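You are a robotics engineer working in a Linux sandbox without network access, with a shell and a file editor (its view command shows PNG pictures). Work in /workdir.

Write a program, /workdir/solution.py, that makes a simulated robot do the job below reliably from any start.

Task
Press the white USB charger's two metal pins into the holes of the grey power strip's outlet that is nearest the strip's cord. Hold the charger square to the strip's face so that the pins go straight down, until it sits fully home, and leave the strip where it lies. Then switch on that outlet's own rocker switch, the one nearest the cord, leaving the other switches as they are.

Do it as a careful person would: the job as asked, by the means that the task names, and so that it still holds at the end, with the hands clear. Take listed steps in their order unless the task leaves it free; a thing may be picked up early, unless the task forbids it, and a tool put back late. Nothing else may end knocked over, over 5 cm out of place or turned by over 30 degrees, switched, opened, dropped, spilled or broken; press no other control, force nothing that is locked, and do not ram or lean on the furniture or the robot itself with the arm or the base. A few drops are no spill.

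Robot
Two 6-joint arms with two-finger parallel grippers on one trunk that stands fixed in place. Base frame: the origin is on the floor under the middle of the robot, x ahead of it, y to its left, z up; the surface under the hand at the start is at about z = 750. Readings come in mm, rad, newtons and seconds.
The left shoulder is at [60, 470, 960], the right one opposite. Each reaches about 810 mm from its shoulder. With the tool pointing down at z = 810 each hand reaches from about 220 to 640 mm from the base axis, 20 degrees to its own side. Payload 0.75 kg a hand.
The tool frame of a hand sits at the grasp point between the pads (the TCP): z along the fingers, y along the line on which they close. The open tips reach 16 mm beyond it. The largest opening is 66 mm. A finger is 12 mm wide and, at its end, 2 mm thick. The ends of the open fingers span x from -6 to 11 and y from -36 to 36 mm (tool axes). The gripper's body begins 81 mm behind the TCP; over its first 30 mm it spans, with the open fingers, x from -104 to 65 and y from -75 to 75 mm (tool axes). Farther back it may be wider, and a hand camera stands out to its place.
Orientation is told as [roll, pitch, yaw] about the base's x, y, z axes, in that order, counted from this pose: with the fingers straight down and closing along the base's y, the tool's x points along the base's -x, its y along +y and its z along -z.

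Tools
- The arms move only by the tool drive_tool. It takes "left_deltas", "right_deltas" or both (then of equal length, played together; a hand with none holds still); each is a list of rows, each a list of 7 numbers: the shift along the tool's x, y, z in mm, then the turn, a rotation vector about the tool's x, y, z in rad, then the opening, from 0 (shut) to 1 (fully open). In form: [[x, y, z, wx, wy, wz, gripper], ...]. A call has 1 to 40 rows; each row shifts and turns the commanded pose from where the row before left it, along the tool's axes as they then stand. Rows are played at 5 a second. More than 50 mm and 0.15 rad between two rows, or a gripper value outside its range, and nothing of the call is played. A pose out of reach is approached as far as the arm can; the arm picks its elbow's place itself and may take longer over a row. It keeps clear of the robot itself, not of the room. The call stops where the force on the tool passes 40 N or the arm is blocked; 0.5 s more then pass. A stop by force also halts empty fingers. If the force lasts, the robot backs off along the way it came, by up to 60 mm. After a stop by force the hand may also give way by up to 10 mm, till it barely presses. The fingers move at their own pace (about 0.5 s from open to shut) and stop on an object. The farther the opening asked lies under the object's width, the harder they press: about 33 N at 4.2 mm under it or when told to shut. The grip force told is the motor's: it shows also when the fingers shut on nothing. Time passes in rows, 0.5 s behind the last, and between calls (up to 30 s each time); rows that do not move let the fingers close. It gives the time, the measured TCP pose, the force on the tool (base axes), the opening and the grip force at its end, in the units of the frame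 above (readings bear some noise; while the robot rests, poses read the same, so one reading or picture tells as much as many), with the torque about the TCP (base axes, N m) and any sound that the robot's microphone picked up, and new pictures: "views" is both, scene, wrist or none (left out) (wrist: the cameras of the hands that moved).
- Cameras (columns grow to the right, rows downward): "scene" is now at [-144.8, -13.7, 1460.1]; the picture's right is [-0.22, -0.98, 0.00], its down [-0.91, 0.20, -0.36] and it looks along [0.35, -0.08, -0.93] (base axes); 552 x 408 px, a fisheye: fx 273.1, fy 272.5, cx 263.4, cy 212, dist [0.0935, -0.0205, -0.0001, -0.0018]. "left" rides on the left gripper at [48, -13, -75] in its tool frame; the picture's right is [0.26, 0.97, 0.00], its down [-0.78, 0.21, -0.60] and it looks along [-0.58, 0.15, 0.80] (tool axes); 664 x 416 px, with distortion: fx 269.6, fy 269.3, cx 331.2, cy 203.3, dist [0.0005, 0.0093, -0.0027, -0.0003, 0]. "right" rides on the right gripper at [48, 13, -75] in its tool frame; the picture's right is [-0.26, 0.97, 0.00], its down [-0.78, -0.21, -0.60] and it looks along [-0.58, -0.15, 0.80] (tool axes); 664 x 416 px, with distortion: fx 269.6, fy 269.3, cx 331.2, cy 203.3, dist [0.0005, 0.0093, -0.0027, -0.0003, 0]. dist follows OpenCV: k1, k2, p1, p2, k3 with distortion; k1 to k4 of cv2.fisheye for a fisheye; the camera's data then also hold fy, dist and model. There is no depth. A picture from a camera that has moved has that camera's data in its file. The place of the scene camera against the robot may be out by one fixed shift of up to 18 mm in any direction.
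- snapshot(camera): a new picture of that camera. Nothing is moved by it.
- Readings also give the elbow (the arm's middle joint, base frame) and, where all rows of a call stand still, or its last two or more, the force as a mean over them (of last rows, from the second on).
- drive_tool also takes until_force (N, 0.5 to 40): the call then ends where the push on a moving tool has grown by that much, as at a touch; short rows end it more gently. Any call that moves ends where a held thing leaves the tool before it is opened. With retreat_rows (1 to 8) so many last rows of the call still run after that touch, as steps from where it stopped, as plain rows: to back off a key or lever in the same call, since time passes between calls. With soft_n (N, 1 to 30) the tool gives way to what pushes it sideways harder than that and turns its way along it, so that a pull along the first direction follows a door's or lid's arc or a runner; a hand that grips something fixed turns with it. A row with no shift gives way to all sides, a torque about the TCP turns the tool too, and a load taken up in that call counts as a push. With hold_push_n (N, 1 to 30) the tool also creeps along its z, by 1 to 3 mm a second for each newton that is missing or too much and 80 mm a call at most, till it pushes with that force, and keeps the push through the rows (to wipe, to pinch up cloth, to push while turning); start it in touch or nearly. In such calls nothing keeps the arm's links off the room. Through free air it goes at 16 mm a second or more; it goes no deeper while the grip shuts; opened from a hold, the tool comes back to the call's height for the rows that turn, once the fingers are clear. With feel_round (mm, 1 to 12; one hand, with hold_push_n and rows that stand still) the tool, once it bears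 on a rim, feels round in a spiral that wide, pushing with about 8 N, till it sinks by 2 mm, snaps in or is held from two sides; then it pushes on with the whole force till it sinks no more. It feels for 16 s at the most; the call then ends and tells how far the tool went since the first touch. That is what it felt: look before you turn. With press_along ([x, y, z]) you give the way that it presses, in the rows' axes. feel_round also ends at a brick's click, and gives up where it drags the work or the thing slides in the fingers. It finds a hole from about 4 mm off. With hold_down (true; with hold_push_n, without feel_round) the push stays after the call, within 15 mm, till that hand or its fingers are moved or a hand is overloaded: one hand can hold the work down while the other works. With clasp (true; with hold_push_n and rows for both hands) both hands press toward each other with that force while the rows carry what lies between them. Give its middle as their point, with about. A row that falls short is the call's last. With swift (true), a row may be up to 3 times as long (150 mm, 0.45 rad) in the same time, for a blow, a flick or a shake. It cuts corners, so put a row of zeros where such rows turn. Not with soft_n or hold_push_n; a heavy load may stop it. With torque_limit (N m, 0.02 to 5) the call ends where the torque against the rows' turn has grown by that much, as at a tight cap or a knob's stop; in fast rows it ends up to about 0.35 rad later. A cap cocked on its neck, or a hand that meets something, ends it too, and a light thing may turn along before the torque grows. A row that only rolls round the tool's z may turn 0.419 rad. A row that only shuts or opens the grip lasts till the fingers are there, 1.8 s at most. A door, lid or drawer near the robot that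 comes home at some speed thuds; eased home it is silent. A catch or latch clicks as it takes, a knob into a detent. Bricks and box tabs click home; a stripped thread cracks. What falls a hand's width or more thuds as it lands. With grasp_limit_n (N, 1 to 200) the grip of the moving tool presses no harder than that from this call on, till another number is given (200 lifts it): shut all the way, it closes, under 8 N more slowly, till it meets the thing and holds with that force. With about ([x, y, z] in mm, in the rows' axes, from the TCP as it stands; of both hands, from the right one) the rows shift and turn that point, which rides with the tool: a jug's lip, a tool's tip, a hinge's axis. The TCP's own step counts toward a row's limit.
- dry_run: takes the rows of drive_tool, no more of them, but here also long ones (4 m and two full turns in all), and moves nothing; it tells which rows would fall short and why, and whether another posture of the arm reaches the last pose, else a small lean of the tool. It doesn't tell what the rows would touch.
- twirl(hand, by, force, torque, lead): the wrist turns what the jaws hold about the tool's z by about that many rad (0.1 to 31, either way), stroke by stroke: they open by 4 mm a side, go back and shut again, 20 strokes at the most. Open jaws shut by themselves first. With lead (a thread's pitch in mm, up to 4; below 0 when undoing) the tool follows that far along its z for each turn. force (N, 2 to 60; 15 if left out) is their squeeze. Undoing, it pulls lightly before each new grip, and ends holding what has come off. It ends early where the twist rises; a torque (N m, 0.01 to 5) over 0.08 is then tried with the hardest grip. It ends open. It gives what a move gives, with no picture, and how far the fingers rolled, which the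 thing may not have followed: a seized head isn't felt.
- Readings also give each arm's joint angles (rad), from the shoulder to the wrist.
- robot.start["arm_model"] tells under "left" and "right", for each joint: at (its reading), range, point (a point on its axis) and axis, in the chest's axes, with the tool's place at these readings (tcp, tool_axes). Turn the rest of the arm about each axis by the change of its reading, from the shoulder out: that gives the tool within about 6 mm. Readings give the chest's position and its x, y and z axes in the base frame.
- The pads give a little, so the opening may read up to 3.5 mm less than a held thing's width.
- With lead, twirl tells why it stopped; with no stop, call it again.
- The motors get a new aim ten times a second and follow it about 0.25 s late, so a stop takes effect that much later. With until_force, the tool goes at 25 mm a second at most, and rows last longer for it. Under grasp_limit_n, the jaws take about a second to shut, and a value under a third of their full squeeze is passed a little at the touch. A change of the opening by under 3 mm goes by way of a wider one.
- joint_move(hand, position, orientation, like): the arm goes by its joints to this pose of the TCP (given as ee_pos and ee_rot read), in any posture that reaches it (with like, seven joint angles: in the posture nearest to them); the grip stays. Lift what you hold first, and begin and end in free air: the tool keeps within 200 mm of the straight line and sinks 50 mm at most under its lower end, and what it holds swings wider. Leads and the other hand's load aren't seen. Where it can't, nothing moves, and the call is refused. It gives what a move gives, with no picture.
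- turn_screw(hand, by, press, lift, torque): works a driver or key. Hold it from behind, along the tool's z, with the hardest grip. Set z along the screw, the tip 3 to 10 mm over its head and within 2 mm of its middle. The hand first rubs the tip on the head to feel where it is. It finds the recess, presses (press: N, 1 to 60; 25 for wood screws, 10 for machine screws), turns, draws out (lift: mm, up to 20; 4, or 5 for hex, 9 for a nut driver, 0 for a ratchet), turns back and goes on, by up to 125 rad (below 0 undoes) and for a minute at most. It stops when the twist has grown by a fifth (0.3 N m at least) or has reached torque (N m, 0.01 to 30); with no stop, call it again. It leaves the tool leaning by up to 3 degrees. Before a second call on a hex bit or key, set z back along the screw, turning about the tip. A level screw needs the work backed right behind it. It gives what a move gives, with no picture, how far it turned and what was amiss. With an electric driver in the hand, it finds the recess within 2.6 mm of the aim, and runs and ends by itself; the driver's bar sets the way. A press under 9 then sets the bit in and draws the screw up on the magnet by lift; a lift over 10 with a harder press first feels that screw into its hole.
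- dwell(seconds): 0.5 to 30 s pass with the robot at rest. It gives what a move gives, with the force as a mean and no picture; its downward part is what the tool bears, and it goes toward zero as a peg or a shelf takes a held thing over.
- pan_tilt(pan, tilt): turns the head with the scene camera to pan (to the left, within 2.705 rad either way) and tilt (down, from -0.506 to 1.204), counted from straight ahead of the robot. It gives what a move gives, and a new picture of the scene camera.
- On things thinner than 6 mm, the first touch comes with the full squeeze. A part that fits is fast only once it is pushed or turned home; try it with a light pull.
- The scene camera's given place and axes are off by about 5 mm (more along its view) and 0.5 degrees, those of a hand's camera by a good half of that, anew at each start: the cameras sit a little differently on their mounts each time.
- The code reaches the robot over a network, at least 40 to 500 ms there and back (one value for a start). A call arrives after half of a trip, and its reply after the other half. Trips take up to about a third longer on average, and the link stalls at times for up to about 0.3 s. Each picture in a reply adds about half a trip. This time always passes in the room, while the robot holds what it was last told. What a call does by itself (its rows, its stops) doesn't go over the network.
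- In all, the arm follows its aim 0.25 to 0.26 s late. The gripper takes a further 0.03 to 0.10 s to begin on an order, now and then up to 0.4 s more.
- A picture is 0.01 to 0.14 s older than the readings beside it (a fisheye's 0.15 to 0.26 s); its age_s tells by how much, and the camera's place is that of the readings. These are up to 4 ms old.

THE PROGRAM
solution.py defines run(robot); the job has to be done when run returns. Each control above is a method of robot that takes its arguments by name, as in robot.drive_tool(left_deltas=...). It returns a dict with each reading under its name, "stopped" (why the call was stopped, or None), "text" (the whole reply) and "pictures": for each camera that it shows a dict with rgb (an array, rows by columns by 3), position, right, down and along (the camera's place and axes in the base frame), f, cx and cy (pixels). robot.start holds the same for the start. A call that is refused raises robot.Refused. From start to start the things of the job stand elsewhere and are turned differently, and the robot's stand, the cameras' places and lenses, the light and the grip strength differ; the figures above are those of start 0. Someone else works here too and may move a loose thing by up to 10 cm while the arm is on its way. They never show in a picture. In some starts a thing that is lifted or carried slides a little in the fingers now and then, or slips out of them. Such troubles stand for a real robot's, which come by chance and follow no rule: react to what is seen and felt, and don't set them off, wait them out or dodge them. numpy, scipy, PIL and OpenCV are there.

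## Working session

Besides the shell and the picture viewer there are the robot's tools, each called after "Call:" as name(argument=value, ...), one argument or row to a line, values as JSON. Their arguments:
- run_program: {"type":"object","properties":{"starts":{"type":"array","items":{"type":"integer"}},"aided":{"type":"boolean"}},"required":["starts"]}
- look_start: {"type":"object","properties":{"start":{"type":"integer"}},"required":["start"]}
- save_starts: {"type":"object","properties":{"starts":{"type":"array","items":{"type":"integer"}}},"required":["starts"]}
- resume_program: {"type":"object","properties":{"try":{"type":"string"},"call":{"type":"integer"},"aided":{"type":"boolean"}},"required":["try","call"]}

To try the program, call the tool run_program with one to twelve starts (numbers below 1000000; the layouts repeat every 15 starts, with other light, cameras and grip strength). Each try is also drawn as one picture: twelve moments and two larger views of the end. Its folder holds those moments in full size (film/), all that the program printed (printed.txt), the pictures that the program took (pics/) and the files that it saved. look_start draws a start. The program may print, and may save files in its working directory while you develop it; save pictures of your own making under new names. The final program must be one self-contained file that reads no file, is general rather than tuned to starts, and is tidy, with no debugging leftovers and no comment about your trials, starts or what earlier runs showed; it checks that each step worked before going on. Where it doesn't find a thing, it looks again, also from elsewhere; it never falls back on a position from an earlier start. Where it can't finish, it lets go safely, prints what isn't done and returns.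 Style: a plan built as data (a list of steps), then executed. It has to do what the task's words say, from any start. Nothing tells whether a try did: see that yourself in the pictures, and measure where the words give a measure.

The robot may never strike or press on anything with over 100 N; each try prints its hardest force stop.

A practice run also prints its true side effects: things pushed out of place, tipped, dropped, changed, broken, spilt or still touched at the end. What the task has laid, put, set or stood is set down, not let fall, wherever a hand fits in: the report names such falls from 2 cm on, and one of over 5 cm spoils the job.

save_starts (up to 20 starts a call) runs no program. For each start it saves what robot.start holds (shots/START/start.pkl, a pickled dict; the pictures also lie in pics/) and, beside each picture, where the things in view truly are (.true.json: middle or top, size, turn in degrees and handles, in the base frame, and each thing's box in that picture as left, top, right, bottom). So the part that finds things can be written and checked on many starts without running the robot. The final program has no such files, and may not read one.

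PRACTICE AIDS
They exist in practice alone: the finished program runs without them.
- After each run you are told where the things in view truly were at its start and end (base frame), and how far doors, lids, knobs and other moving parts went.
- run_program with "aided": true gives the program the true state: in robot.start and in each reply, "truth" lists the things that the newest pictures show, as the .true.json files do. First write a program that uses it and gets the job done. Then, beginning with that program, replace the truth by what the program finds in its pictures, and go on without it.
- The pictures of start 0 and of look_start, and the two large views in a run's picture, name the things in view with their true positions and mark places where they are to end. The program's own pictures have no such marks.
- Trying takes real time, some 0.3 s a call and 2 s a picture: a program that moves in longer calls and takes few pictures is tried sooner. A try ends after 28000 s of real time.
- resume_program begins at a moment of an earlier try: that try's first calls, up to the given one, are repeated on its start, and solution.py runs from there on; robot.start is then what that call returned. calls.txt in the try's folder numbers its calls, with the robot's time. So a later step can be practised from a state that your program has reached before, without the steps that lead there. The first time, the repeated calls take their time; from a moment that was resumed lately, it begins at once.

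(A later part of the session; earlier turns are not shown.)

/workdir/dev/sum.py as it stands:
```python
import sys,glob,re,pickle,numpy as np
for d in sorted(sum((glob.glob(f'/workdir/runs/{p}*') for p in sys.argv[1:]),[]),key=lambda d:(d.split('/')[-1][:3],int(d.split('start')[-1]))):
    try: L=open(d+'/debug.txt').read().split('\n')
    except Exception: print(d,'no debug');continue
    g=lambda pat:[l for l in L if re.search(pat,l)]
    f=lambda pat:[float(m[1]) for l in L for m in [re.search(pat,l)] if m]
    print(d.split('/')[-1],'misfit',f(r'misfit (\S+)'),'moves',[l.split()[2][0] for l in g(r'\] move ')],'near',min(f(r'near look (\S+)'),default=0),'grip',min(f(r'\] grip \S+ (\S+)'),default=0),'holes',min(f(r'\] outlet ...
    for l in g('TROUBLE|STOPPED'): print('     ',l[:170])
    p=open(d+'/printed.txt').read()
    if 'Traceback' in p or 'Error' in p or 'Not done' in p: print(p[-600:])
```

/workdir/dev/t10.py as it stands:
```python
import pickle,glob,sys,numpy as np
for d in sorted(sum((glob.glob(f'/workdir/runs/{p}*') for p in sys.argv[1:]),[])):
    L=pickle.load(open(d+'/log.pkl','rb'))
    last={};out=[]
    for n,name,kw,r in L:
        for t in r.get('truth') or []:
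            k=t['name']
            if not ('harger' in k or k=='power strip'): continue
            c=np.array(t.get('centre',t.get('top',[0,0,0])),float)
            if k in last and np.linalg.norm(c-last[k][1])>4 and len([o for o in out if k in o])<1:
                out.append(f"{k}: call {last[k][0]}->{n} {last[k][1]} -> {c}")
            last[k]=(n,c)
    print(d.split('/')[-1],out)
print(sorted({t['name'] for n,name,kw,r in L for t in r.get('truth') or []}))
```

```bash
cd /workdir; python3 dev/sum.py 015; grep -v "glide\|travel\|  way\|sighted\|==" runs/015_start39/debug.txt | cut -c1-200 | tail -n +5; python3 dev/t10.py 015_start39 | head -1
```

```text
015_start32 misfit [1.18] moves ['r', 'l'] near 0.95 grip 0.85 holes 8.0 looks 3 pokes 1 pre [0.84] insp [('0.98', '-0.02'), ('0.98', '-0.11')]
015_start36 misfit [1.58] moves ['r', 'l'] near 0.88 grip 0.8 holes 8.0 looks 3 pokes 1 pre [1.0] insp [('0.99', '0.27'), ('0.99', '-0.17')]
015_start38 misfit [1.81] moves ['r', 'l'] near 0.92 grip 0.83 holes 8.0 looks 3 pokes 1 pre [0.75] insp [('0.98', '-0.48'), ('0.99', '-0.3')]
015_start39 misfit [1.08] moves ['r', 'l', 'r', 'l', 'l'] near 0.78 grip 0.64 holes 9.0 looks 3 pokes 1 pre [0.96] insp [('0.91', '-0.11'), ('0.90', '-0.12')]
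      [72] STOPPED stopped in row 2 (right hand): the held thing left the tool; the commanded pose is now the measured one [ 0.63  0.78  1.29  0.6   1.   -1.53] [449.72 -64.91 
      [72] TROUBLE the right arm fell short: stopped in row 2 (right hand): the held thing left the tool; the commanded pose is now the measured one
      [108] STOPPED stopped in row 1 (left hand): the held thing left the tool; the commanded pose is now the measured one [0.84 0.81 1.19 0.22 0.55 2.18] [475.51 -32.17 840.49
      [108] TROUBLE the left arm fell short: stopped in row 1 (left hand): the held thing left the tool; the commanded pose is now the measured one
015_start41 misfit [0.99] moves ['r', 'l', 'l', 'l'] near 0.91 grip 0.79 holes 8.0 looks 4 pokes 1 pre [0.78] insp [('0.85', '-0.19'), ('0.87', '-0.09')]
      [97] TROUBLE the charger has slid too far in the fingers
      [142] TROUBLE the charger has slid too far in the fingers
015_start42 misfit [1.03] moves ['r', 'l'] near 0.9 grip 0.84 holes 8.0 looks 3 pokes 1 pre [0.85] insp [('0.95', '-0.26'), ('0.96', '0.73')]
015_start43 misfit [2.23] moves ['l'] near 0.96 grip 0.85 holes 8.0 looks 3 pokes 1 pre [1.0] insp [('0.86', '-0.4'), ('0.95', '0.17')]
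      [69] STOPPED out of reach [ 0.82  0.56  1.76 -2.22 -0.01 -0.71] [444.57  38.05 842.21]
015_start44 misfit [1.33] moves ['l', 'r'] near 0.93 grip 0.77 holes 8.0 looks 3 pokes 1 pre [0.99] insp [('1.00', '1.12'), ('1.00', '1.16')]
[48] charger [617.44 -83.9  769.01] up [0. 1. 0.] pins [-0.43 -0.9  -0.  ] scene [607.22 -82.43 769.71]
[48] move right [ 0.21  0.45 -0.87] 58.00 0.00 (array([450. , -60. , 769.7]), array([ 0.26, -0.97, -0.  ]))
[55] near look 0.90 0.94 [ 0.85  1.56 -0.    1.01 -0.34  0.02]
[60] near look 0.90 1.00 [-0.1  -0.28  0.07 -0.16  0.13  0.17]
[68] grip 30.90 0.84 0.92 [ 0.05 -3.27 -2.03  0.05 -0.03 -0.69]
[70] grip 30.90 0.79 0.76 [  0.3  -33.6   -1.77 -14.44  -1.16  -1.82]
[72] STOPPED stopped in row 2 (right hand): the held thing left the tool; the commanded pose is now the measured one [ 0.63  0.78  1.29  0.6   1.   -1.53] [449.72 -64.91 813.04]
[72] TROUBLE the right arm fell short: stopped in row 2 (right hand): the held thing left the tool; the commanded pose is now the measured one
[82] strip 15 [353.13  31.98 782.94] True
[89] charger [448.01 -59.06 769.12] up [0.02 1.   0.01] pins [ 0.27 -0.96 -0.01] scene [444.62 -57.13 769.71]
[89] move left [ 0.13 -0.55 -0.83] 58.00 0.40 None
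[97] near look 0.94 1.00 [ 0.88  0.28  0.78 -0.9  -0.39 -0.25]
[101] near look 0.97 1.00 [ 0.31 -0.17 -0.37 -0.34 -0.43  0.27]
[106] grip 31.20 0.89 1.00 [ 0.56 -0.34 -0.01  0.59 -0.11 -0.58]
[108] STOPPED stopped in row 1 (left hand): the held thing left the tool; the commanded pose is now the measured one [0.84 0.81 1.19 0.22 0.55 2.18] [475.51 -32.17 840.49]
[108] TROUBLE the left arm fell short: stopped in row 1 (left hand): the held thing left the tool; the commanded pose is now the measured one
[120] strip 15 [353.01  32.18 783.33] True
[127] charger [477.1  -31.76 770.29] up [-0.01 -0.01 -1.  ] pins [-0.01  0.01  1.  ] scene [474.93 -27.67 769.71]
[127] move right [ 0.01  0.49 -0.87] 58.00 0.00 (array([325. , 120. , 770.7]), array([-0., -0.,  1.]))
[131] near look 0.87 1.00 [ 0.15 -0.28 -0.87  0.28  0.53 -0.15]
[133] near look 0.78 1.00 [-0.03  0.34  0.83 -0.18 -0.27 -0.54]
[137] grip 31.20 0.78 0.92 [ 0.1   1.02 -1.7  -0.64  0.   -0.3 ]
[139] grip 31.20 0.68 0.84 [ 0.03  1.77 -1.48  0.48  0.23 -0.21]
[142]      press 0.00 [-0.85  1.06  4.41] [-8.5, -18.3, 4.4] []
[143]      press 0.00 [0.34 0.86 3.03] [-1.6, -1.1, 4.7] []
[144]      press 0.00 [1.18 1.6  1.18] [6.2, 13.9, 3.4] []
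[145]      press 0.00 [0.52 0.67 1.27] [2.5, 4.5, -1.6] []
[146]      press 1.50 [0.62 0.11 1.23] [3.5, 9.0, 5.6] []
[157] charger [325.88 120.96 770.35] up [ 0.   -0.02 -1.  ] pins [0.01 0.02 1.  ] scene [325.09 123.57 769.71]
[157] move left [-0.19 -0.69 -0.69] 58.00 0.00 (array([360. , 270. , 769.7]), array([-0.5 , -0.87, -0.  ]))
[161] near look 0.96 0.96 [ 0.07  0.56 -0.91  0.16 -0.46 -0.69]
[164] near look 0.98 1.00 [-0.28 -0.37  0.6  -0.75  0.05  1.  ]
[168] grip 30.90 0.92 0.95 [-0.26 -0.11 -0.52 -0.06  0.03  0.37]
[170] grip 30.90 0.87 0.87 [-0.38 -0.76 -0.17 -0.98  0.16 -0.8 ]
[172]      press 0.00 [-0.42  0.25  6.34] [-5.9, 9.1, 6.4] []
[173]      press 0.00 [-0.29 -0.41  3.62] [-4.4, 4.6, 5.1] []
[174]      press 0.00 [-0.1  -0.01  1.48] [-4.1, 4.7, 6.8] []
[175]      press 0.00 [ 0.09 -0.22  1.48] [-5.4, 5.8, 7.5] []
[176]      press 1.50 [ 0.27 -0.24  1.28] [-1.4, 3.0, 10.8] []
[186] charger [360.5  270.26 769.7 ] up [0.   1.   0.01] pins [-0.5  -0.87 -0.01] scene [356.14 265.77 769.71]
[186] move left [-0.32 -0.55 -0.77] 58.00 0.28 None
[190] near look 0.95 1.00 [ 0.35  0.21  0.49 -0.76 -0.51  0.5 ]
[192] near look 0.91 1.00 [ 0.01 -0.25 -0.2  -0.03 -0.14  0.6 ]
[196] grip 31.20 0.83 1.00 [ 0.42  0.84  0.25  0.8   0.82 -0.45]
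[198] grip 30.90 0.83 1.00 [ 0.3   0.68 -4.82  2.86  0.2   0.72]
[198] slid 4.88 2.96 [-13.3   89.85  32.4 ] [1.09  inf]
[198] outlet 9 [ 0.04 -0.48  0.33 -0.12  0.   -0.16]
[198]    tips [-0.51  7.46 10.29] [4.34 0.03 0.57]
[201] grip 30.90 0.91 1.00 [ 0.34  0.43 -4.84  3.17  0.31  0.72]
[201] slid 4.96 3.26 [-13.39  90.27  31.9 ] [1.08  inf]
[201] outlet 11 [ 0.06  0.04  0.15 -0.12 -0.11  0.23]
[201]    tips [ 0.64 -0.39 11.24] [0.11 0.85 0.46]
[205] grip 30.90 0.91 0.97 [ 0.29  0.62 -4.83  3.09  0.2   0.27]
[205] slid 4.91 3.11 [-13.99  89.93  32.05] [1.09  inf]
[205] outlet 9 [-0.07  0.4   0.47  0.12 -0.01 -0.18]
[205]    tips [ 0.51 -0.23  2.95] [ 0.13  0.16 -0.26]
[206]      press 0 [ 1.3  -0.82 14.94] [1.6, -1.5, 5.5] []
[207]      press 0 [ 1.16 -0.44 12.97] [1.2, 0.0, 6.8] []
[208]      press 0 [ 0.88 -0.56 12.05] [-3.1, 1.5, 5.5] []
[209]      press 0 [ 0.86 -0.44 10.72] [-4.8, 4.3, 8.0] []
[210]      press 0 [ 1.62 -1.52 10.45] [-7.4, 7.3, 10.0] []
[211]      press 1.50 [ 1.23 -1.33  9.57] [4.4, -4.4, 7.1] []
[212]      press 1.50 [ 1.19 -1.2   8.29] [-4.2, 3.3, 7.9] []
[213]      press 1.50 [ 1.19 -1.07  7.54] [-2.7, 0.1, 9.0] []
[214]      press 3.00 [ 1.31 -1.11  6.25] [-1.3, 0.8, 9.3] []
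[215]      press 3.00 [ 1.48 -1.17  6.13] [-3.6, 2.2, 11.7] []
[216]      press 6.00 [ 1.25 -1.06  5.65] [1.6, -5.5, 14.1] []
[217] grip 30.90 0.89 0.06 [ 0.38  0.92 -4.47  3.25 -0.2   0.4 ]
[217]    depth [ 1.   -1.38 -8.12]
[218]      press 6 [ 1.01 -0.58  5.37] [-3.5, 0.0, 12.5] []
[219]      press 9 [0.68 0.15 2.91] [-2.4, 0.7, 18.4] []
[220]      press 9 [1.23 0.18 0.7 ] [-0.5, -0.9, 21.6] ['heard: snap']
[221]      press 9 [1.23 0.18 0.7 ] [-0.7, 0.4, 20.7] []
[222]      press 12 [1.18 0.47 0.29] [2.3, -2.5, 22.9] []
[223]      press 14 [ 0.93  1.   -1.01] [2.3, -5.6, 25.9] []
[224]      press 14 [ 0.68  1.49 -1.5 ] [4.9, -5.8, 15.5] []
[225] grip 30.90 0.82 0.00 [ 1.21 -1.89 -1.68 -4.47 -2.11  4.37]
[225]    depth [  1.13   1.44 -11.84]
[226]      press 16 [ 0.17  3.86 -4.76] [0.9, -6.6, 27.3] []
[227]      press 16 [-0.36  4.53 -4.81] [6.3, -9.9, 14.4] []
[228]      press 19 [-0.91  5.46 -5.01] [6.6, -8.5, 22.5] []
[229] grip 30.90 0.64 0.00 [  0.33 -28.91   7.4  -71.91   0.35   0.96]
[229]    depth [  0.65   5.74 -18.9 ]
[236] lamp 110.78 104.52
[236] inspect 11 [-6.38  3.61  0.63  0.07  0.05 -0.13] 0.91 [ 0.25 -0.45 -0.11] False
[236] poke right 3.29 lean 20.00 [-1.    0.03  0.    0.01  0.34 -0.94] [ 7.4  -1.18 16.  ]
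[244] before poke 0.96 [ 1.19 -0.47  0.  ]
[248]      press 0.00 [ 0.06 -0.09  5.32] [-5.2, -4.7, 3.8] []
[249]      press 0.00 [ 1.97 -1.33  3.14] [-10.7, -14.1, 4.5] []
[250]      press 0.00 [ 1.25 -0.4   1.35] [-7.1, -10.5, 5.0] ['heard: click']
[251]      press 0.00 [ 1.24 -0.27  1.27] [-7.6, -8.3, 4.8] []
[252]      press 1.50 [ 1.21 -0.34  1.28] [-5.1, -7.6, 6.3] []
[253]      press 3.00 [ 1.19 -0.36  1.18] [-0.7, -3.9, 10.9] []
[254]      press 6.00 [ 1.19 -0.45  1.18] [6.4, 5.8, 17.3] []
[254] poked [  7.52 -38.55   3.18]
[262] lamp 233.22 108.77
[262] inspect 10 [ 0.06 -0.11 -0.06 -0.07 -0.06 -0.09] 0.90 [ 0.18 -0.45 -0.12] True
015_start39 ['USB charger: call 66->67 [607. -92. 769.] -> [608. -90. 799.]', 'power strip: call 230->231 [426.  37. 766.] -> [421.  36. 766.]']
```

```bash
cd /workdir; wc -l src/*.py; cat src/a_head.py
```

```text
  180 src/a_head.py
  409 src/b_vision.py
  115 src/c_room.py
  363 src/d_arm.py
  144 src/e_plan.py
  477 src/f_job.py
 1688 total
"""Plug the USB charger into the outlet nearest the strip's cord and switch that outlet on.

The arms calibrate themselves on the strip's hole pattern. The charger is then found, laid handy
if need be, taken with a leaning hand, turned pins down and steered into the holes by the hand's
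camera. Lengths are in mm, angles in rad, poses are 4 x 4 matrices in the base frame.

Strip frame: origin on the face, between the two pin holes of the outlet nearest the cord; x away
from the cord, y away from the rockers, z up. Charger frame: origin between the roots of the pins,
z toward its back; it coincides with the strip frame when the charger is home.
"""
from collections import namedtuple
from contextlib import suppress
from copy import copy
from itertools import product

import cv2
import numpy as np
from scipy.ndimage import (distance_transform_edt, gaussian_filter1d, map_coordinates,
                           maximum_filter1d)
from scipy.optimize import least_squares
from scipy.spatial.transform import Rotation

X, Y, Z = np.eye(3)
DEG = np.pi / 180
TABLE_Z = 750.0

STRIP_HEIGHT = 33.0
STRIP_BOX = ((-77, -50.5, -STRIP_HEIGHT), (235, 13.5, 0))
ROCKERS_BOX = ((-10, -43, 0), (182, -31, 5.5))
CORD_BOX = ((-120, -28, -STRIP_HEIGHT), (-77, -9, -8))
OUTLET_PITCH = 43.0
HOLES = np.array([(OUTLET_PITCH * k + x, y, 0) for k in range(5)
                  for x, y in ((-9.5, 0), (9.5, 0), (0, -15))])
LAMPS = np.array([(OUTLET_PITCH * k, -37, 3.5) for k in range(5)])
ROCKER_END = np.array([5.5, -37, 3.0])  # where the rocker is pressed, as it stands once it is on
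ROCKER_TILT = 11 * DEG

BODY_MIDDLE = np.array([0, -6.6, 20.0])
BODY_HALF = np.array([16, 19, 20.0])
BODY_ROUNDING = 5.5
PIN_X, PIN_LENGTH, PIN_RADIUS = 9.5, 13.0, 1.75

FULL_GAP = 66.0
FINGER = ((16, -3.5, 8.5, 2), (4, -8, 12, 6), (-10, -14, 16, 10), (-20, -19, 19, 13),
          (-30, -23, 23, 16), (-52, -30, 30, 22), (-80, -24, 24, 22))  # z, x from and to, thickness
PLATFORM_BOX = ((-400, -700, 0), (176, 700, 835))
WORK_AREA = ((200, -420), (760, 460))


class Trouble(Exception):
    """A step did not give the result that it checks for."""


# ---------------------------------------------------------------- geometry

def pose(rotation=np.eye(3), position=(0, 0, 0)):
    rotation, position = np.asarray(rotation, float), np.asarray(position, float)
    result = np.zeros(np.broadcast_shapes(rotation.shape[:-2], position.shape[:-1]) + (4, 4))
    result[..., :3, :3], result[..., :3, 3], result[..., 3, 3] = rotation, position, 1
    return result


def shift(vector):
    return pose(position=vector)


def turn(vector):
    vector = np.asarray(vector, float)
    matrices = Rotation.from_rotvec(vector.reshape(-1, 3)).as_matrix()
    return pose(matrices.reshape(vector.shape[:-1] + (3, 3)))


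def spin(axis, angle):
    cross, angle = np.cross(np.eye(3), axis), np.asarray(angle, float)[..., None, None]
    return pose(np.eye(3) + np.sin(angle) * cross + (1 - np.cos(angle)) * (cross @ cross))


def inv(frame):
    rotation = np.swapaxes(frame[..., :3, :3], -1, -2)
    return pose(rotation, -(rotation @ frame[..., :3, 3:])[..., 0])


def carry(frame, points):
    """Points of a frame, told in the frame's parent."""
    points = np.asarray(points, float)
    if points.ndim == 1:
        return frame[..., :3, :3] @ points + frame[..., :3, 3]
    return points @ np.swapaxes(frame[..., :3, :3], -1, -2) + frame[..., None, :3, 3]


def pack(frame):
    """A pose as six numbers: shift, then rotation vector."""
    turns = Rotation.from_matrix(frame[..., :3, :3].reshape(-1, 3, 3)).as_rotvec()
    return np.concatenate([frame[..., :3, 3], turns.reshape(frame.shape[:-2] + (3,))], axis=-1)


def unpack(six):
    return shift(six[..., :3]) @ turn(six[..., 3:])


def norm(vectors):
    return np.linalg.norm(vectors, axis=-1)


def unit(vectors):
    return vectors / norm(vectors)[..., None]


def apart(first, second):
    """Distance and angle between two poses."""
    six = pack(inv(first) @ second)
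    return norm(six[..., :3]), norm(six[..., 3:])


def facing(z, y):
    """The orientation with this z axis whose y axis lies nearest to the given one."""
    z = unit(np.asarray(z, float))
    x = unit(np.cross(y, z))
    return pose(np.stack([x, np.cross(z, x), z], axis=-1))


def flat_pose(x, y, z, heading):
    return shift((x, y, z)) @ spin(Z, heading)


def heading_of(frame):
    return np.arctan2(frame[1, 0], frame[0, 0])


def box_corners(box):
    return np.array(list(product(*np.transpose(box))), float)


def circle(middle, radius):
    return middle + radius * spin(Z, np.arange(24) * 15 * DEG)[:, :3, 0]


def box_distance(points, box):
    low, high = np.asarray(box, float)
    beyond = np.maximum(low - points, points - high)
    return norm(np.maximum(beyond, 0)) + np.minimum(beyond.max(axis=-1), 0)


def body_distance(points):
    """Distance from the charger's rounded body, for points in the charger frame."""
    core = BODY_HALF - BODY_ROUNDING
    return box_distance(points, (BODY_MIDDLE - core, BODY_MIDDLE + core)) - BODY_ROUNDING


def charger_parts():
    """Points on the charger's three convex parts: the body and the two pins."""
    k = np.arange(400) + 0.5
    height, around = 1 - k / 200, np.pi * (1 + 5 ** 0.5) * k
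    radius = np.sqrt(1 - height ** 2)
    ball = np.column_stack([radius * np.cos(around), radius * np.sin(around), height])
    body = BODY_MIDDLE + np.sign(ball) * (BODY_HALF - BODY_ROUNDING) + BODY_ROUNDING * ball
    pin = np.where(ball[:, 2:] < 0, PIN_RADIUS * (ball + Z) - PIN_LENGTH * Z,
                   PIN_RADIUS * ball * (1, 1, 0))
    return body, pin - PIN_X * X, pin + PIN_X * X


PARTS = charger_parts()
CHARGER_POINTS = np.vstack(PARTS)
PIN_TIPS = np.array([(-PIN_X, 0, -PIN_LENGTH), (PIN_X, 0, -PIN_LENGTH)])
UPS = (Y, -Y, X, -X, -Z)  # the charger's directions that point up when it lies flat
SEATS = np.array([pose(), spin(Z, np.pi)])  # the two ways in which the pins fit the outlet
PROPPED = np.array([0, 0.5, 0.866])  # the same when it rests on its pins and an edge


def middle_height(up):
    """Height of the body's middle over the ground when the charger's direction `up` is on top."""
    return ((BODY_MIDDLE - CHARGER_POINTS) @ up).max()


def resting(up, middle, heading):
    """Pose of the charger with its direction `up` on top and the body's middle at that place."""
    level = inv(facing(up, Y if abs(up[2]) > 0.5 else Z))
    return shift(middle) @ spin(Z, heading) @ level @ shift(-BODY_MIDDLE)
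```

```bash
cd /workdir; cat src/d_arm.py
```

```text
# ---------------------------------------------------------------- the arms

def hand_points(gap):
    """Points on the hand's hull in the tool frame, for this opening (or for each of several)."""
    fingers = np.array([(x, side * depth, z, side / 2) for z, back, front, thickness in FINGER
                        for side in (-1, 1)
                        for x, depth in ((0, thickness), *product((back, front), (0, thickness)))])
    rail = product((-22, 22), (-76, -40, 0, 40, 76), (-81, -104), [0])
    camera = product((42, 66), (-24, 24), (-74, -97), [0])
    motor = product((-105, -65), (-26, 26), (-102, -135), [0])
    wrist = product((-32, 32), (-28, 28), (-150, -220), [0])
    points = np.vstack([fingers, *rail, *camera, *motor, *wrist])
    return points[:, :3] + np.multiply.outer(gap, np.outer(points[:, 3], Y))


class Arm:
    """One arm: its kinematics, its calibration and its motion.

    Joint vectors are motor readings; the links truly stand at these plus `offsets`.
    """

    LOW = np.array([-3.054, -1.815, 0.38, -3.054, -1.832, -3.054])
    HIGH = np.array([3.054, 1.221, 3.106, 3.054, 2.199, 3.054])
    UPPER_ARM, FOREARM, HAND = np.array([60, 0, 300.0]), 300.0, 199.8
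    STRETCHED = 1.05  # with the elbow straighter than this, friction alone may trip the force stop
    STIFFNESS = np.array([130, 130, 130, 65, 65, 65]) * 1e3  # N mm / rad
    LEVER = np.array([500, 550, 400, 150, 200, 40.0])  # about how many mm a joint moves the work

    def __init__(self, robot, name):
        self.robot, self.name = robot, name
        self.sign = 1 if name == "right" else -1
        self.shoulder = np.add(robot.start["chest position"], (60, -470 * self.sign, 0))
        self.offsets, self.extra_lag = np.zeros(6), np.zeros((2, 6))
        self.tone, self.opening = None, 1.0
        self.note(robot.start)
        self.aim, self.lag = self.joints, self.usual_lag(self.joints)
        self.mount = inv(self.forward(self.joints)) @ camera_place(robot.start["pictures"][name])
        self.given_mount = self.mount

    # kinematics

    def elbow(self, joints):
        q = np.moveaxis(joints, -1, 0)
        return (shift(self.shoulder) @ spin(Z, self.sign * q[0]) @ spin(Y, q[1])
                @ shift(self.UPPER_ARM) @ spin(Y, q[2]))

    def forward(self, joints):
        q = np.moveaxis(joints, -1, 0)
        return (self.elbow(joints) @ shift(self.FOREARM * Z) @ spin(Z, self.sign * q[3])
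                @ spin(Y, q[4]) @ spin(Z, self.sign * q[5]) @ shift(self.HAND * Z))

    def inverse(self, tools):
        """Joints for each pose, with the wrist bent either way (second last axis)."""
        wrist = carry(tools, -self.HAND * Z) - self.shoulder
        upper, crook = norm(self.UPPER_ARM), np.arctan2(*self.UPPER_ARM[::2])
        cosine = (norm(wrist) ** 2 - upper ** 2 - self.FOREARM ** 2) / (2 * upper * self.FOREARM)
        bend = np.arccos(np.clip(cosine, -1, 1))
        waist = np.arctan2(wrist[..., 1], wrist[..., 0])
        lean = (np.arctan2(norm(wrist[..., :2]), wrist[..., 2])
                - np.arctan2(self.FOREARM * np.sin(bend), upper + self.FOREARM * np.cos(bend)))
        rest = spin(Y, -lean - bend) @ spin(Z, -waist) @ tools
        return np.stack([np.stack([
            self.sign * waist, lean - crook, bend + crook,
            self.sign * np.arctan2(way * rest[..., 1, 2], way * rest[..., 0, 2]),
            way * np.arccos(np.clip(rest[..., 2, 2], -1, 1)),
            self.sign * np.arctan2(way * rest[..., 2, 1], -way * rest[..., 2, 0])], axis=-1)
            for way in (1, -1)], axis=-2)

    def postures(self, tools):
        return self.inverse(tools) - self.offsets

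    def play_left(self, joints):
        """Angle by which the joints are from the nearest end of their range."""
        return np.minimum(joints - self.LOW, self.HIGH - joints).min(axis=-1)

    def tool_at(self, joints):
        return self.forward(joints + self.offsets)

    @property
    def tool(self):
        return self.tool_at(self.joints)

    def stretch(self, joints):
        """How far the wrist is out from the shoulder: 0 drawn in, about 1 at full reach."""
        wrist = carry(self.forward(joints), -self.HAND * Z) - self.shoulder
        return np.maximum(norm(wrist[..., :2]) / 300 - 1, 0)

    def usual_lag(self, joints):
        """By how much friction keeps each joint behind its command, turning down and turning up."""
        drawn_in = 1e-3 * np.array([(-2.5, -12, -10, -4, -4, -3), (2.5, 14, 7, 4, 6, 3)])
        loaded = np.outer((-0.036, -0.01), np.eye(6)[1]) + self.extra_lag
        return drawn_in + np.multiply.outer(self.stretch(joints), loaded)

    def strain(self, joints, point, force):
        """How far the commands must lead the joints to exert this force at a point of the tool."""
        moved = carry(self.tool_at(joints + 1e-4 * np.eye(6)), point)
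        return (moved - carry(self.tool_at(joints), point)) @ force / 1e-4 / self.STIFFNESS

    def clearance(self, room, joints, gap, with_table=True):
        """Room that hand and forearm have to spare, beyond a margin that grows from the TCP."""
        hull, tools = hand_points(gap), self.tool_at(joints)
        hand = room.distance(carry(tools, hull), with_table) - 1.5 - 0.07 * norm(hull)
        forearm = carry(self.elbow(joints + self.offsets), np.outer((100, 170, 240, 300), Z))
        return np.minimum(hand.min(axis=-1), room.distance(forearm).min(axis=-1) - 55)

    def effort(self, room, tools, gap, rise=0.0):
        """How cramped the arm is at each pose and this far above it (infinite: it can't be there).

        Also gives the joints for the upper pose.
        """
        low, high = self.postures(tools), self.postures(shift(rise * Z) @ tools)
        play = np.minimum(self.play_left(low), self.play_left(high)) - 0.04
        play = np.minimum(play, np.minimum(abs(low[..., 4]), abs(high[..., 4])) - 0.12)
        play = np.where(abs(low - high).max(axis=-1) < 0.7, play, -1)
        way = (np.minimum(play, 0.2) - 0.005 * abs(low[..., 3])).argmax(axis=-1)
        index = (*np.indices(way.shape), way)
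        low, high, play = low[index], high[index], play[index]
        effort, good, gap = np.full(play.shape, np.inf), play > 0, np.broadcast_to(gap, play.shape)
        good[good] = self.clearance(room, low[good], gap[good]) > 0
        straight = np.maximum(self.STRETCHED - low[good][:, 2], 0)
        effort[good] = (0.1 / (play[good] + 0.03) + (straight / 0.25) ** 2
                        + 6 / (self.clearance(room, low[good], gap[good], with_table=False) + 2))
        return effort, high

    # readings

    def note(self, reply):
        self.reply = reply
        rotation = Rotation.from_euler("xyz", reply[self.name + "_ee_rot"]).as_matrix()
        read = pose(rotation * (-1, 1, -1), reply[self.name + "_ee_pos"])
        coarse = np.delete(reply[self.name + "_joint angles"], 2)
        fine = min(self.inverse(read), key=lambda joints: norm(joints - coarse))
        self.joints = fine if abs(fine - coarse).max() < 0.03 else coarse
        self.gap = reply[self.name + "_finger_gap"]

    def look(self):
        self.note(self.robot.drive_tool(**{self.name + "_deltas": [[0] * 6 + [self.opening]]},
                                        views="wrist"))
        picture = Picture(self.reply["pictures"][self.name], self.tool @ self.mount, self.tone)
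        picture.mask_fingers(self.mount, max(self.gap, 1.0))
        self.tone = picture.tone
        return picture

    # motion

    def drive(self, rows, **options):
        rows = [[*map(float, row), self.opening] for row in rows]
        self.note(self.robot.drive_tool(**{self.name + "_deltas": rows}, **options))
        return self.reply["stopped"]

    def rows_along(self, path):
        """Rows that command these joint vectors one after the other, split where too long."""
        steps = [self.aim]
        for joints in path:
            distance, angle = apart(self.forward(steps[-1]), self.forward(joints))
            count = int(max(distance / 42, angle / 0.135)) + 1
            steps += list(np.linspace(steps[-1], joints, count + 1)[1:])
        tools = self.forward(np.array(steps))
        return pack(inv(tools[:-1]) @ tools[1:])

    def follow(self, path, pressing=False):
        """Commands these joint vectors; tells False if that was cut short in a harmless way.

        Harmless are a force stop while pressing or with the arm stretched, and a row that falls
        short as the wrist passes through straight, where the calls are kept short.
        """
        rows = self.rows_along([*path, path[-1]])
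        straight = abs(np.array(path)[:, 4]).min() < 0.12
        for part in np.array_split(rows, np.ceil(len(rows) / (8 if straight else 40))):
            stopped = self.drive(part) or ("out of reach" in self.reply["text"] and "out of reach")
            if stopped:
                dbg("STOPPED", stopped, self.joints, self.tool[:3, 3])  # DEV
                self.aim = self.joints
                if ("force" in stopped and (pressing or self.joints[2] < self.STRETCHED)
                        or "reach" in stopped and straight):
                    return False
                raise Trouble(f"the {self.name} arm fell short: {stopped}")
        self.aim = path[-1]
        distance, angle = apart(self.forward(self.aim), self.forward(self.joints))
        if distance > 70 or angle > 10 * DEG:
            self.aim = self.joints
            raise Trouble(f"the {self.name} arm is not where it was sent")
        return True

    def set_gap(self, gap):
        self.opening = gap / FULL_GAP
        self.drive(np.zeros((3, 6)))

    def at_heights(self, path, heights):
        """The path with the shoulder turned so that the TCP keeps to these heights."""
        path = path.copy()
        for _ in range(4):
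            places = self.tool_at(path)[:, :3, 3]
            reach = np.maximum(norm(places[:, :2] - self.shoulder[:2]), 150)
            path[:, 1] = np.minimum(path[:, 1] + (places[:, 2] - heights) / reach, self.HIGH[1])
        return path

    def way_to(self, room, goal, load):
        """Joints for each row of the lowest roomy way, else of the roomiest clear one, or None."""
        ends = np.array([self.joints, goal])
        levels = self.tool_at(ends)[:, 2, 3]
        share, best, most = np.linspace(0, 1, 161), None, -np.inf
        for rise in (None, 0, 25, 50, 80, 120, 170, 230):
            if rise is None:
                along, heights = share, np.interp(share, (0, 1), levels)
            else:
                along = np.interp(share, (0.2, 0.8), (0, 1))
                top = levels.max() + rise
                heights = np.interp(share, (0, 0.2, 0.8, 1), (levels[0], top, top, levels[1]))
            path = self.at_heights(ends[0] + np.outer(along, ends[1] - ends[0]), heights)
            tools = self.tool_at(path)
            spare = self.clearance(room, path, max(self.gap, self.opening * FULL_GAP))
            if load is not None:
                spare = np.minimum(spare, room.distance(carry(tools, load)).min(axis=1))
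            distance, angle = apart(tools[:-1], tools[1:])
            swing = abs(np.diff(path, axis=0)).max(axis=1)
            time = np.cumsum([0, *np.maximum(distance / 28, np.maximum(angle, swing) / 0.11)])
            growing = np.minimum(spare[0] + 3 * time, spare[-1] + 3 * (time[-1] - time))
            surplus = min(np.min(spare - np.minimum(growing - 3, 18)), 0)
            if surplus > most + 1 and np.all(spare > np.minimum(growing - 9, 3)):
                ticks = np.linspace(0, time[-1], int(time[-1] * 1.25) + 3)
                best = np.column_stack([np.interp(ticks, time, joint) for joint in path.T])
                most = surplus
                dbg("     way", self.name, rise, "spare", spare.min(), surplus, "to", goal, quiet=True)  # DEV
                if surplus == 0:
                    break
        return best

    def travel(self, room, goal, load=None):
        """Goes to these joints, keeping clear; `load` holds points of what is carried."""
        for _ in range(4):
            path = self.way_to(room, goal, load)
            if path is None:
                dbg("STOPPED no way")  # DEV
                self.rise(30)
                continue
            way = np.clip(np.diff(path, axis=0) / 0.004, -1, 1)
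            down, up = np.moveaxis(self.usual_lag(path[1:]), 1, 0)
            if self.follow(path[1:] + (up + down + way * (up - down)) / 2):
                miss = np.clip(path[-1] - self.joints, -0.015, 0.015)
                self.extra_lag += 0.5 * self.stretch(goal) * miss * (way[-1] == [[-1], [1]])
                self.lag = self.usual_lag(goal)
                dbg("     travel", self.name, self.tool[:3, 3] - self.tool_at(path[-1])[:3, 3], quiet=True)  # DEV
                return
        raise Trouble(f"the {self.name} arm finds no clear way")

    def hover(self, room, tool, gap, rise, load=None):
        """Goes to so far above a pose, in a posture from which it can come straight down to it."""
        effort, joints = self.effort(room, tool[None], gap, rise)
        if effort[0] == np.inf:
            raise Trouble(f"there is no room for the {self.name} hand there")
        self.travel(room, joints[0], load)

    def line(self, target, stride):
        """Joint vectors along the straight way to a pose, in the present posture."""
        six = pack(inv(self.tool) @ target)
        count = int(max(norm(six[:3]) / stride, norm(six[3:]) / 0.05)) + 1
        path = [self.joints]
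        for choices in self.postures(self.tool @ unpack(np.outer(np.arange(1, count + 1) / count, six))):
            path.append(min(choices, key=lambda joints: norm(joints - path[-1])))
        path = np.array(path)
        if self.play_left(path[-1]) < -0.02 or abs(np.diff(path, axis=0)).max() > 0.6:
            raise Trouble(f"the {self.name} arm can't reach there")
        return path[1:]

    def glide(self, target, within=1.0, tries=5, stride=6):
        """Goes straight to a pose; each joint's command leads by what its friction holds back."""
        for _ in range(tries):
            start, path = self.joints, self.line(target, stride)
            miss = path[-1] - start
            live = abs(miss) * self.LEVER > within / 3
            side, joints = (miss > 0).astype(int), np.arange(6)
            if not self.follow(np.where(live, path + self.lag[side, joints],
                                        start + self.lag.mean(axis=0))):
                continue
            usual = np.diff(self.usual_lag(start), axis=0)[0]
            stuck = (self.joints - start) / np.where(live, miss, 1) < 0.25
            seen = self.aim - self.joints + stuck * np.sign(miss) * 0.03 * usual
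            seen = np.clip(seen, -1.2 * usual - 0.02, 1.2 * usual + 0.02)
            span = np.clip((seen - self.lag[1 - side, joints]) * np.sign(miss),
                           0.5 * usual, 1.5 * usual)
            self.lag[side[live], joints[live]] = seen[live]
            self.lag[1 - side[live], joints[live]] = (seen - np.sign(miss) * span)[live]
            distance = norm((self.tool - target)[:3, 3] * (1, 1, 0.6))
            angle = apart(self.tool, target)[1]
            dbg("     glide", self.name, self.tool[:3, 3] - target[:3, 3], angle / DEG, "dq", 1e3 * (self.joints - path[-1]), "lag", 1e3 * (self.aim - self.joints), quiet=True)  # DEV
            if distance < within and angle < within * DEG:
                return

    def bear(self, target, point, force):
        """Goes straight toward a pose, set to bear down with this force at a point of the tool."""
        path = self.line(target, 1.5)
        way = np.clip((path[-1] - self.joints) * self.LEVER / 0.5, -1, 1)
        down, up = self.lag
        path = path + (up + down + way * (up - down)) / 2 + self.strain(self.joints, point, -force * Z)
        return self.follow([*path, path[-1], path[-1]], pressing=True)

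    def press(self, target, point, most, force=0.0):
        """Presses a point of the tool down toward where the target pose has it.

        The force is raised wherever the point stalls, up to `most`.
        """
        for _ in range(20):
            height = (carry(self.tool, point) - carry(target, point))[2]
            if not self.bear(shift(max(height - 3, 0) * Z) @ target, point, force):
                return
            left = (carry(self.tool, point) - carry(target, point))[2]
            dbg("     press", force, carry(self.tool, point) - carry(target, point), self.reply[self.name + "_force"], [l for l in self.reply["text"].split("\n") if "heard" in l], quiet=True)  # DEV
            if height - left < 0.8:
                if force >= most:
                    return
                force = min(force + (1.5 if force < 3 else 3), most)

    def ease(self):
        """Takes the force off, staying in place."""
        self.follow(np.linspace(self.aim, self.joints + self.lag.mean(axis=0), 4)[1:], pressing=True)

    def rise(self, height):
        self.glide(shift(height * Z) @ self.tool, within=6, tries=3)

    def views(self, room, points, elevations, distances):
        """Joints from which the camera sees all these points beyond the fingertips."""
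        around, up, away, roll = np.array(list(product(
            np.arange(0, 360, 20) * DEG, np.array(elevations) * DEG, distances,
            np.arange(-80, 81, 20) * DEG))).T
        sight = -np.column_stack([np.cos(around) * np.cos(up), np.sin(around) * np.cos(up),
                                  np.sin(up)])
        level = np.column_stack([np.sin(around), -np.cos(around), 0 * around])
        aimed = facing(self.mount[:3, :3] @ (0, -0.42, 1), Y)
        tools = (shift(points.mean(axis=0) - sight * away[:, None]) @ facing(sight, level)
                 @ spin(Z, roll) @ inv(aimed) @ shift(-self.mount[:3, 3]))
        seen = carry(inv(tools @ self.mount), points)
        framed = abs(seen[..., :2] / seen[..., 2:] - (0, -0.42)) < (0.9, 0.26)
        tools = tools[framed.all(axis=(1, 2))]
        effort, joints = self.effort(room, tools, FULL_GAP)
        good = (effort < np.inf) & (joints[:, 4] > 0)
        good[good] = self.clearance(room, joints[good], FULL_GAP) > 25
        easiest = np.argsort(effort[good])
        return joints[good][easiest[:max(np.sum(effort[good] < 1.2), 20)]]


def calibrate(arms, records, strip):
    """Fits joint offsets and camera mounts to sightings of the strip; gives its pose and the misfit."""
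    def unfold(values):
        for arm, own in zip(arms, values[4:].reshape(-1, 12)):
            arm.offsets, arm.mount = own[:6], arm.given_mount @ unpack(own[6:])
        return flat_pose(*values[:4])

    rough = np.diag([0.7] * 3 + [0.2 * DEG] * 3) ** 2
    weights = [np.linalg.cholesky(np.linalg.inv(seen.spread + rough)).T for _, _, seen in records]
    usual = np.tile([1.5 * DEG] * 3 + [3 * DEG] * 3 + [3, 3, 6] + [0.4 * DEG] * 3, len(arms))

    def misses(values):
        lying = unfold(values)
        views = [weight @ pack(inv(arm.tool_at(joints) @ arm.mount @ seen.pose) @ lying)
                 for (arm, joints, seen), weight in zip(records, weights)]
        return np.concatenate([*views, values[4:] / usual, [(values[2] - TABLE_Z - STRIP_HEIGHT) / 3]])

    start = np.concatenate([strip[:3, 3], [heading_of(strip)], np.zeros(12 * len(arms))])
    fit = least_squares(misses, start, x_scale="jac")
    return unfold(fit.x), norm(fit.fun[:6 * len(records)].reshape(-1, 6)).max()
```

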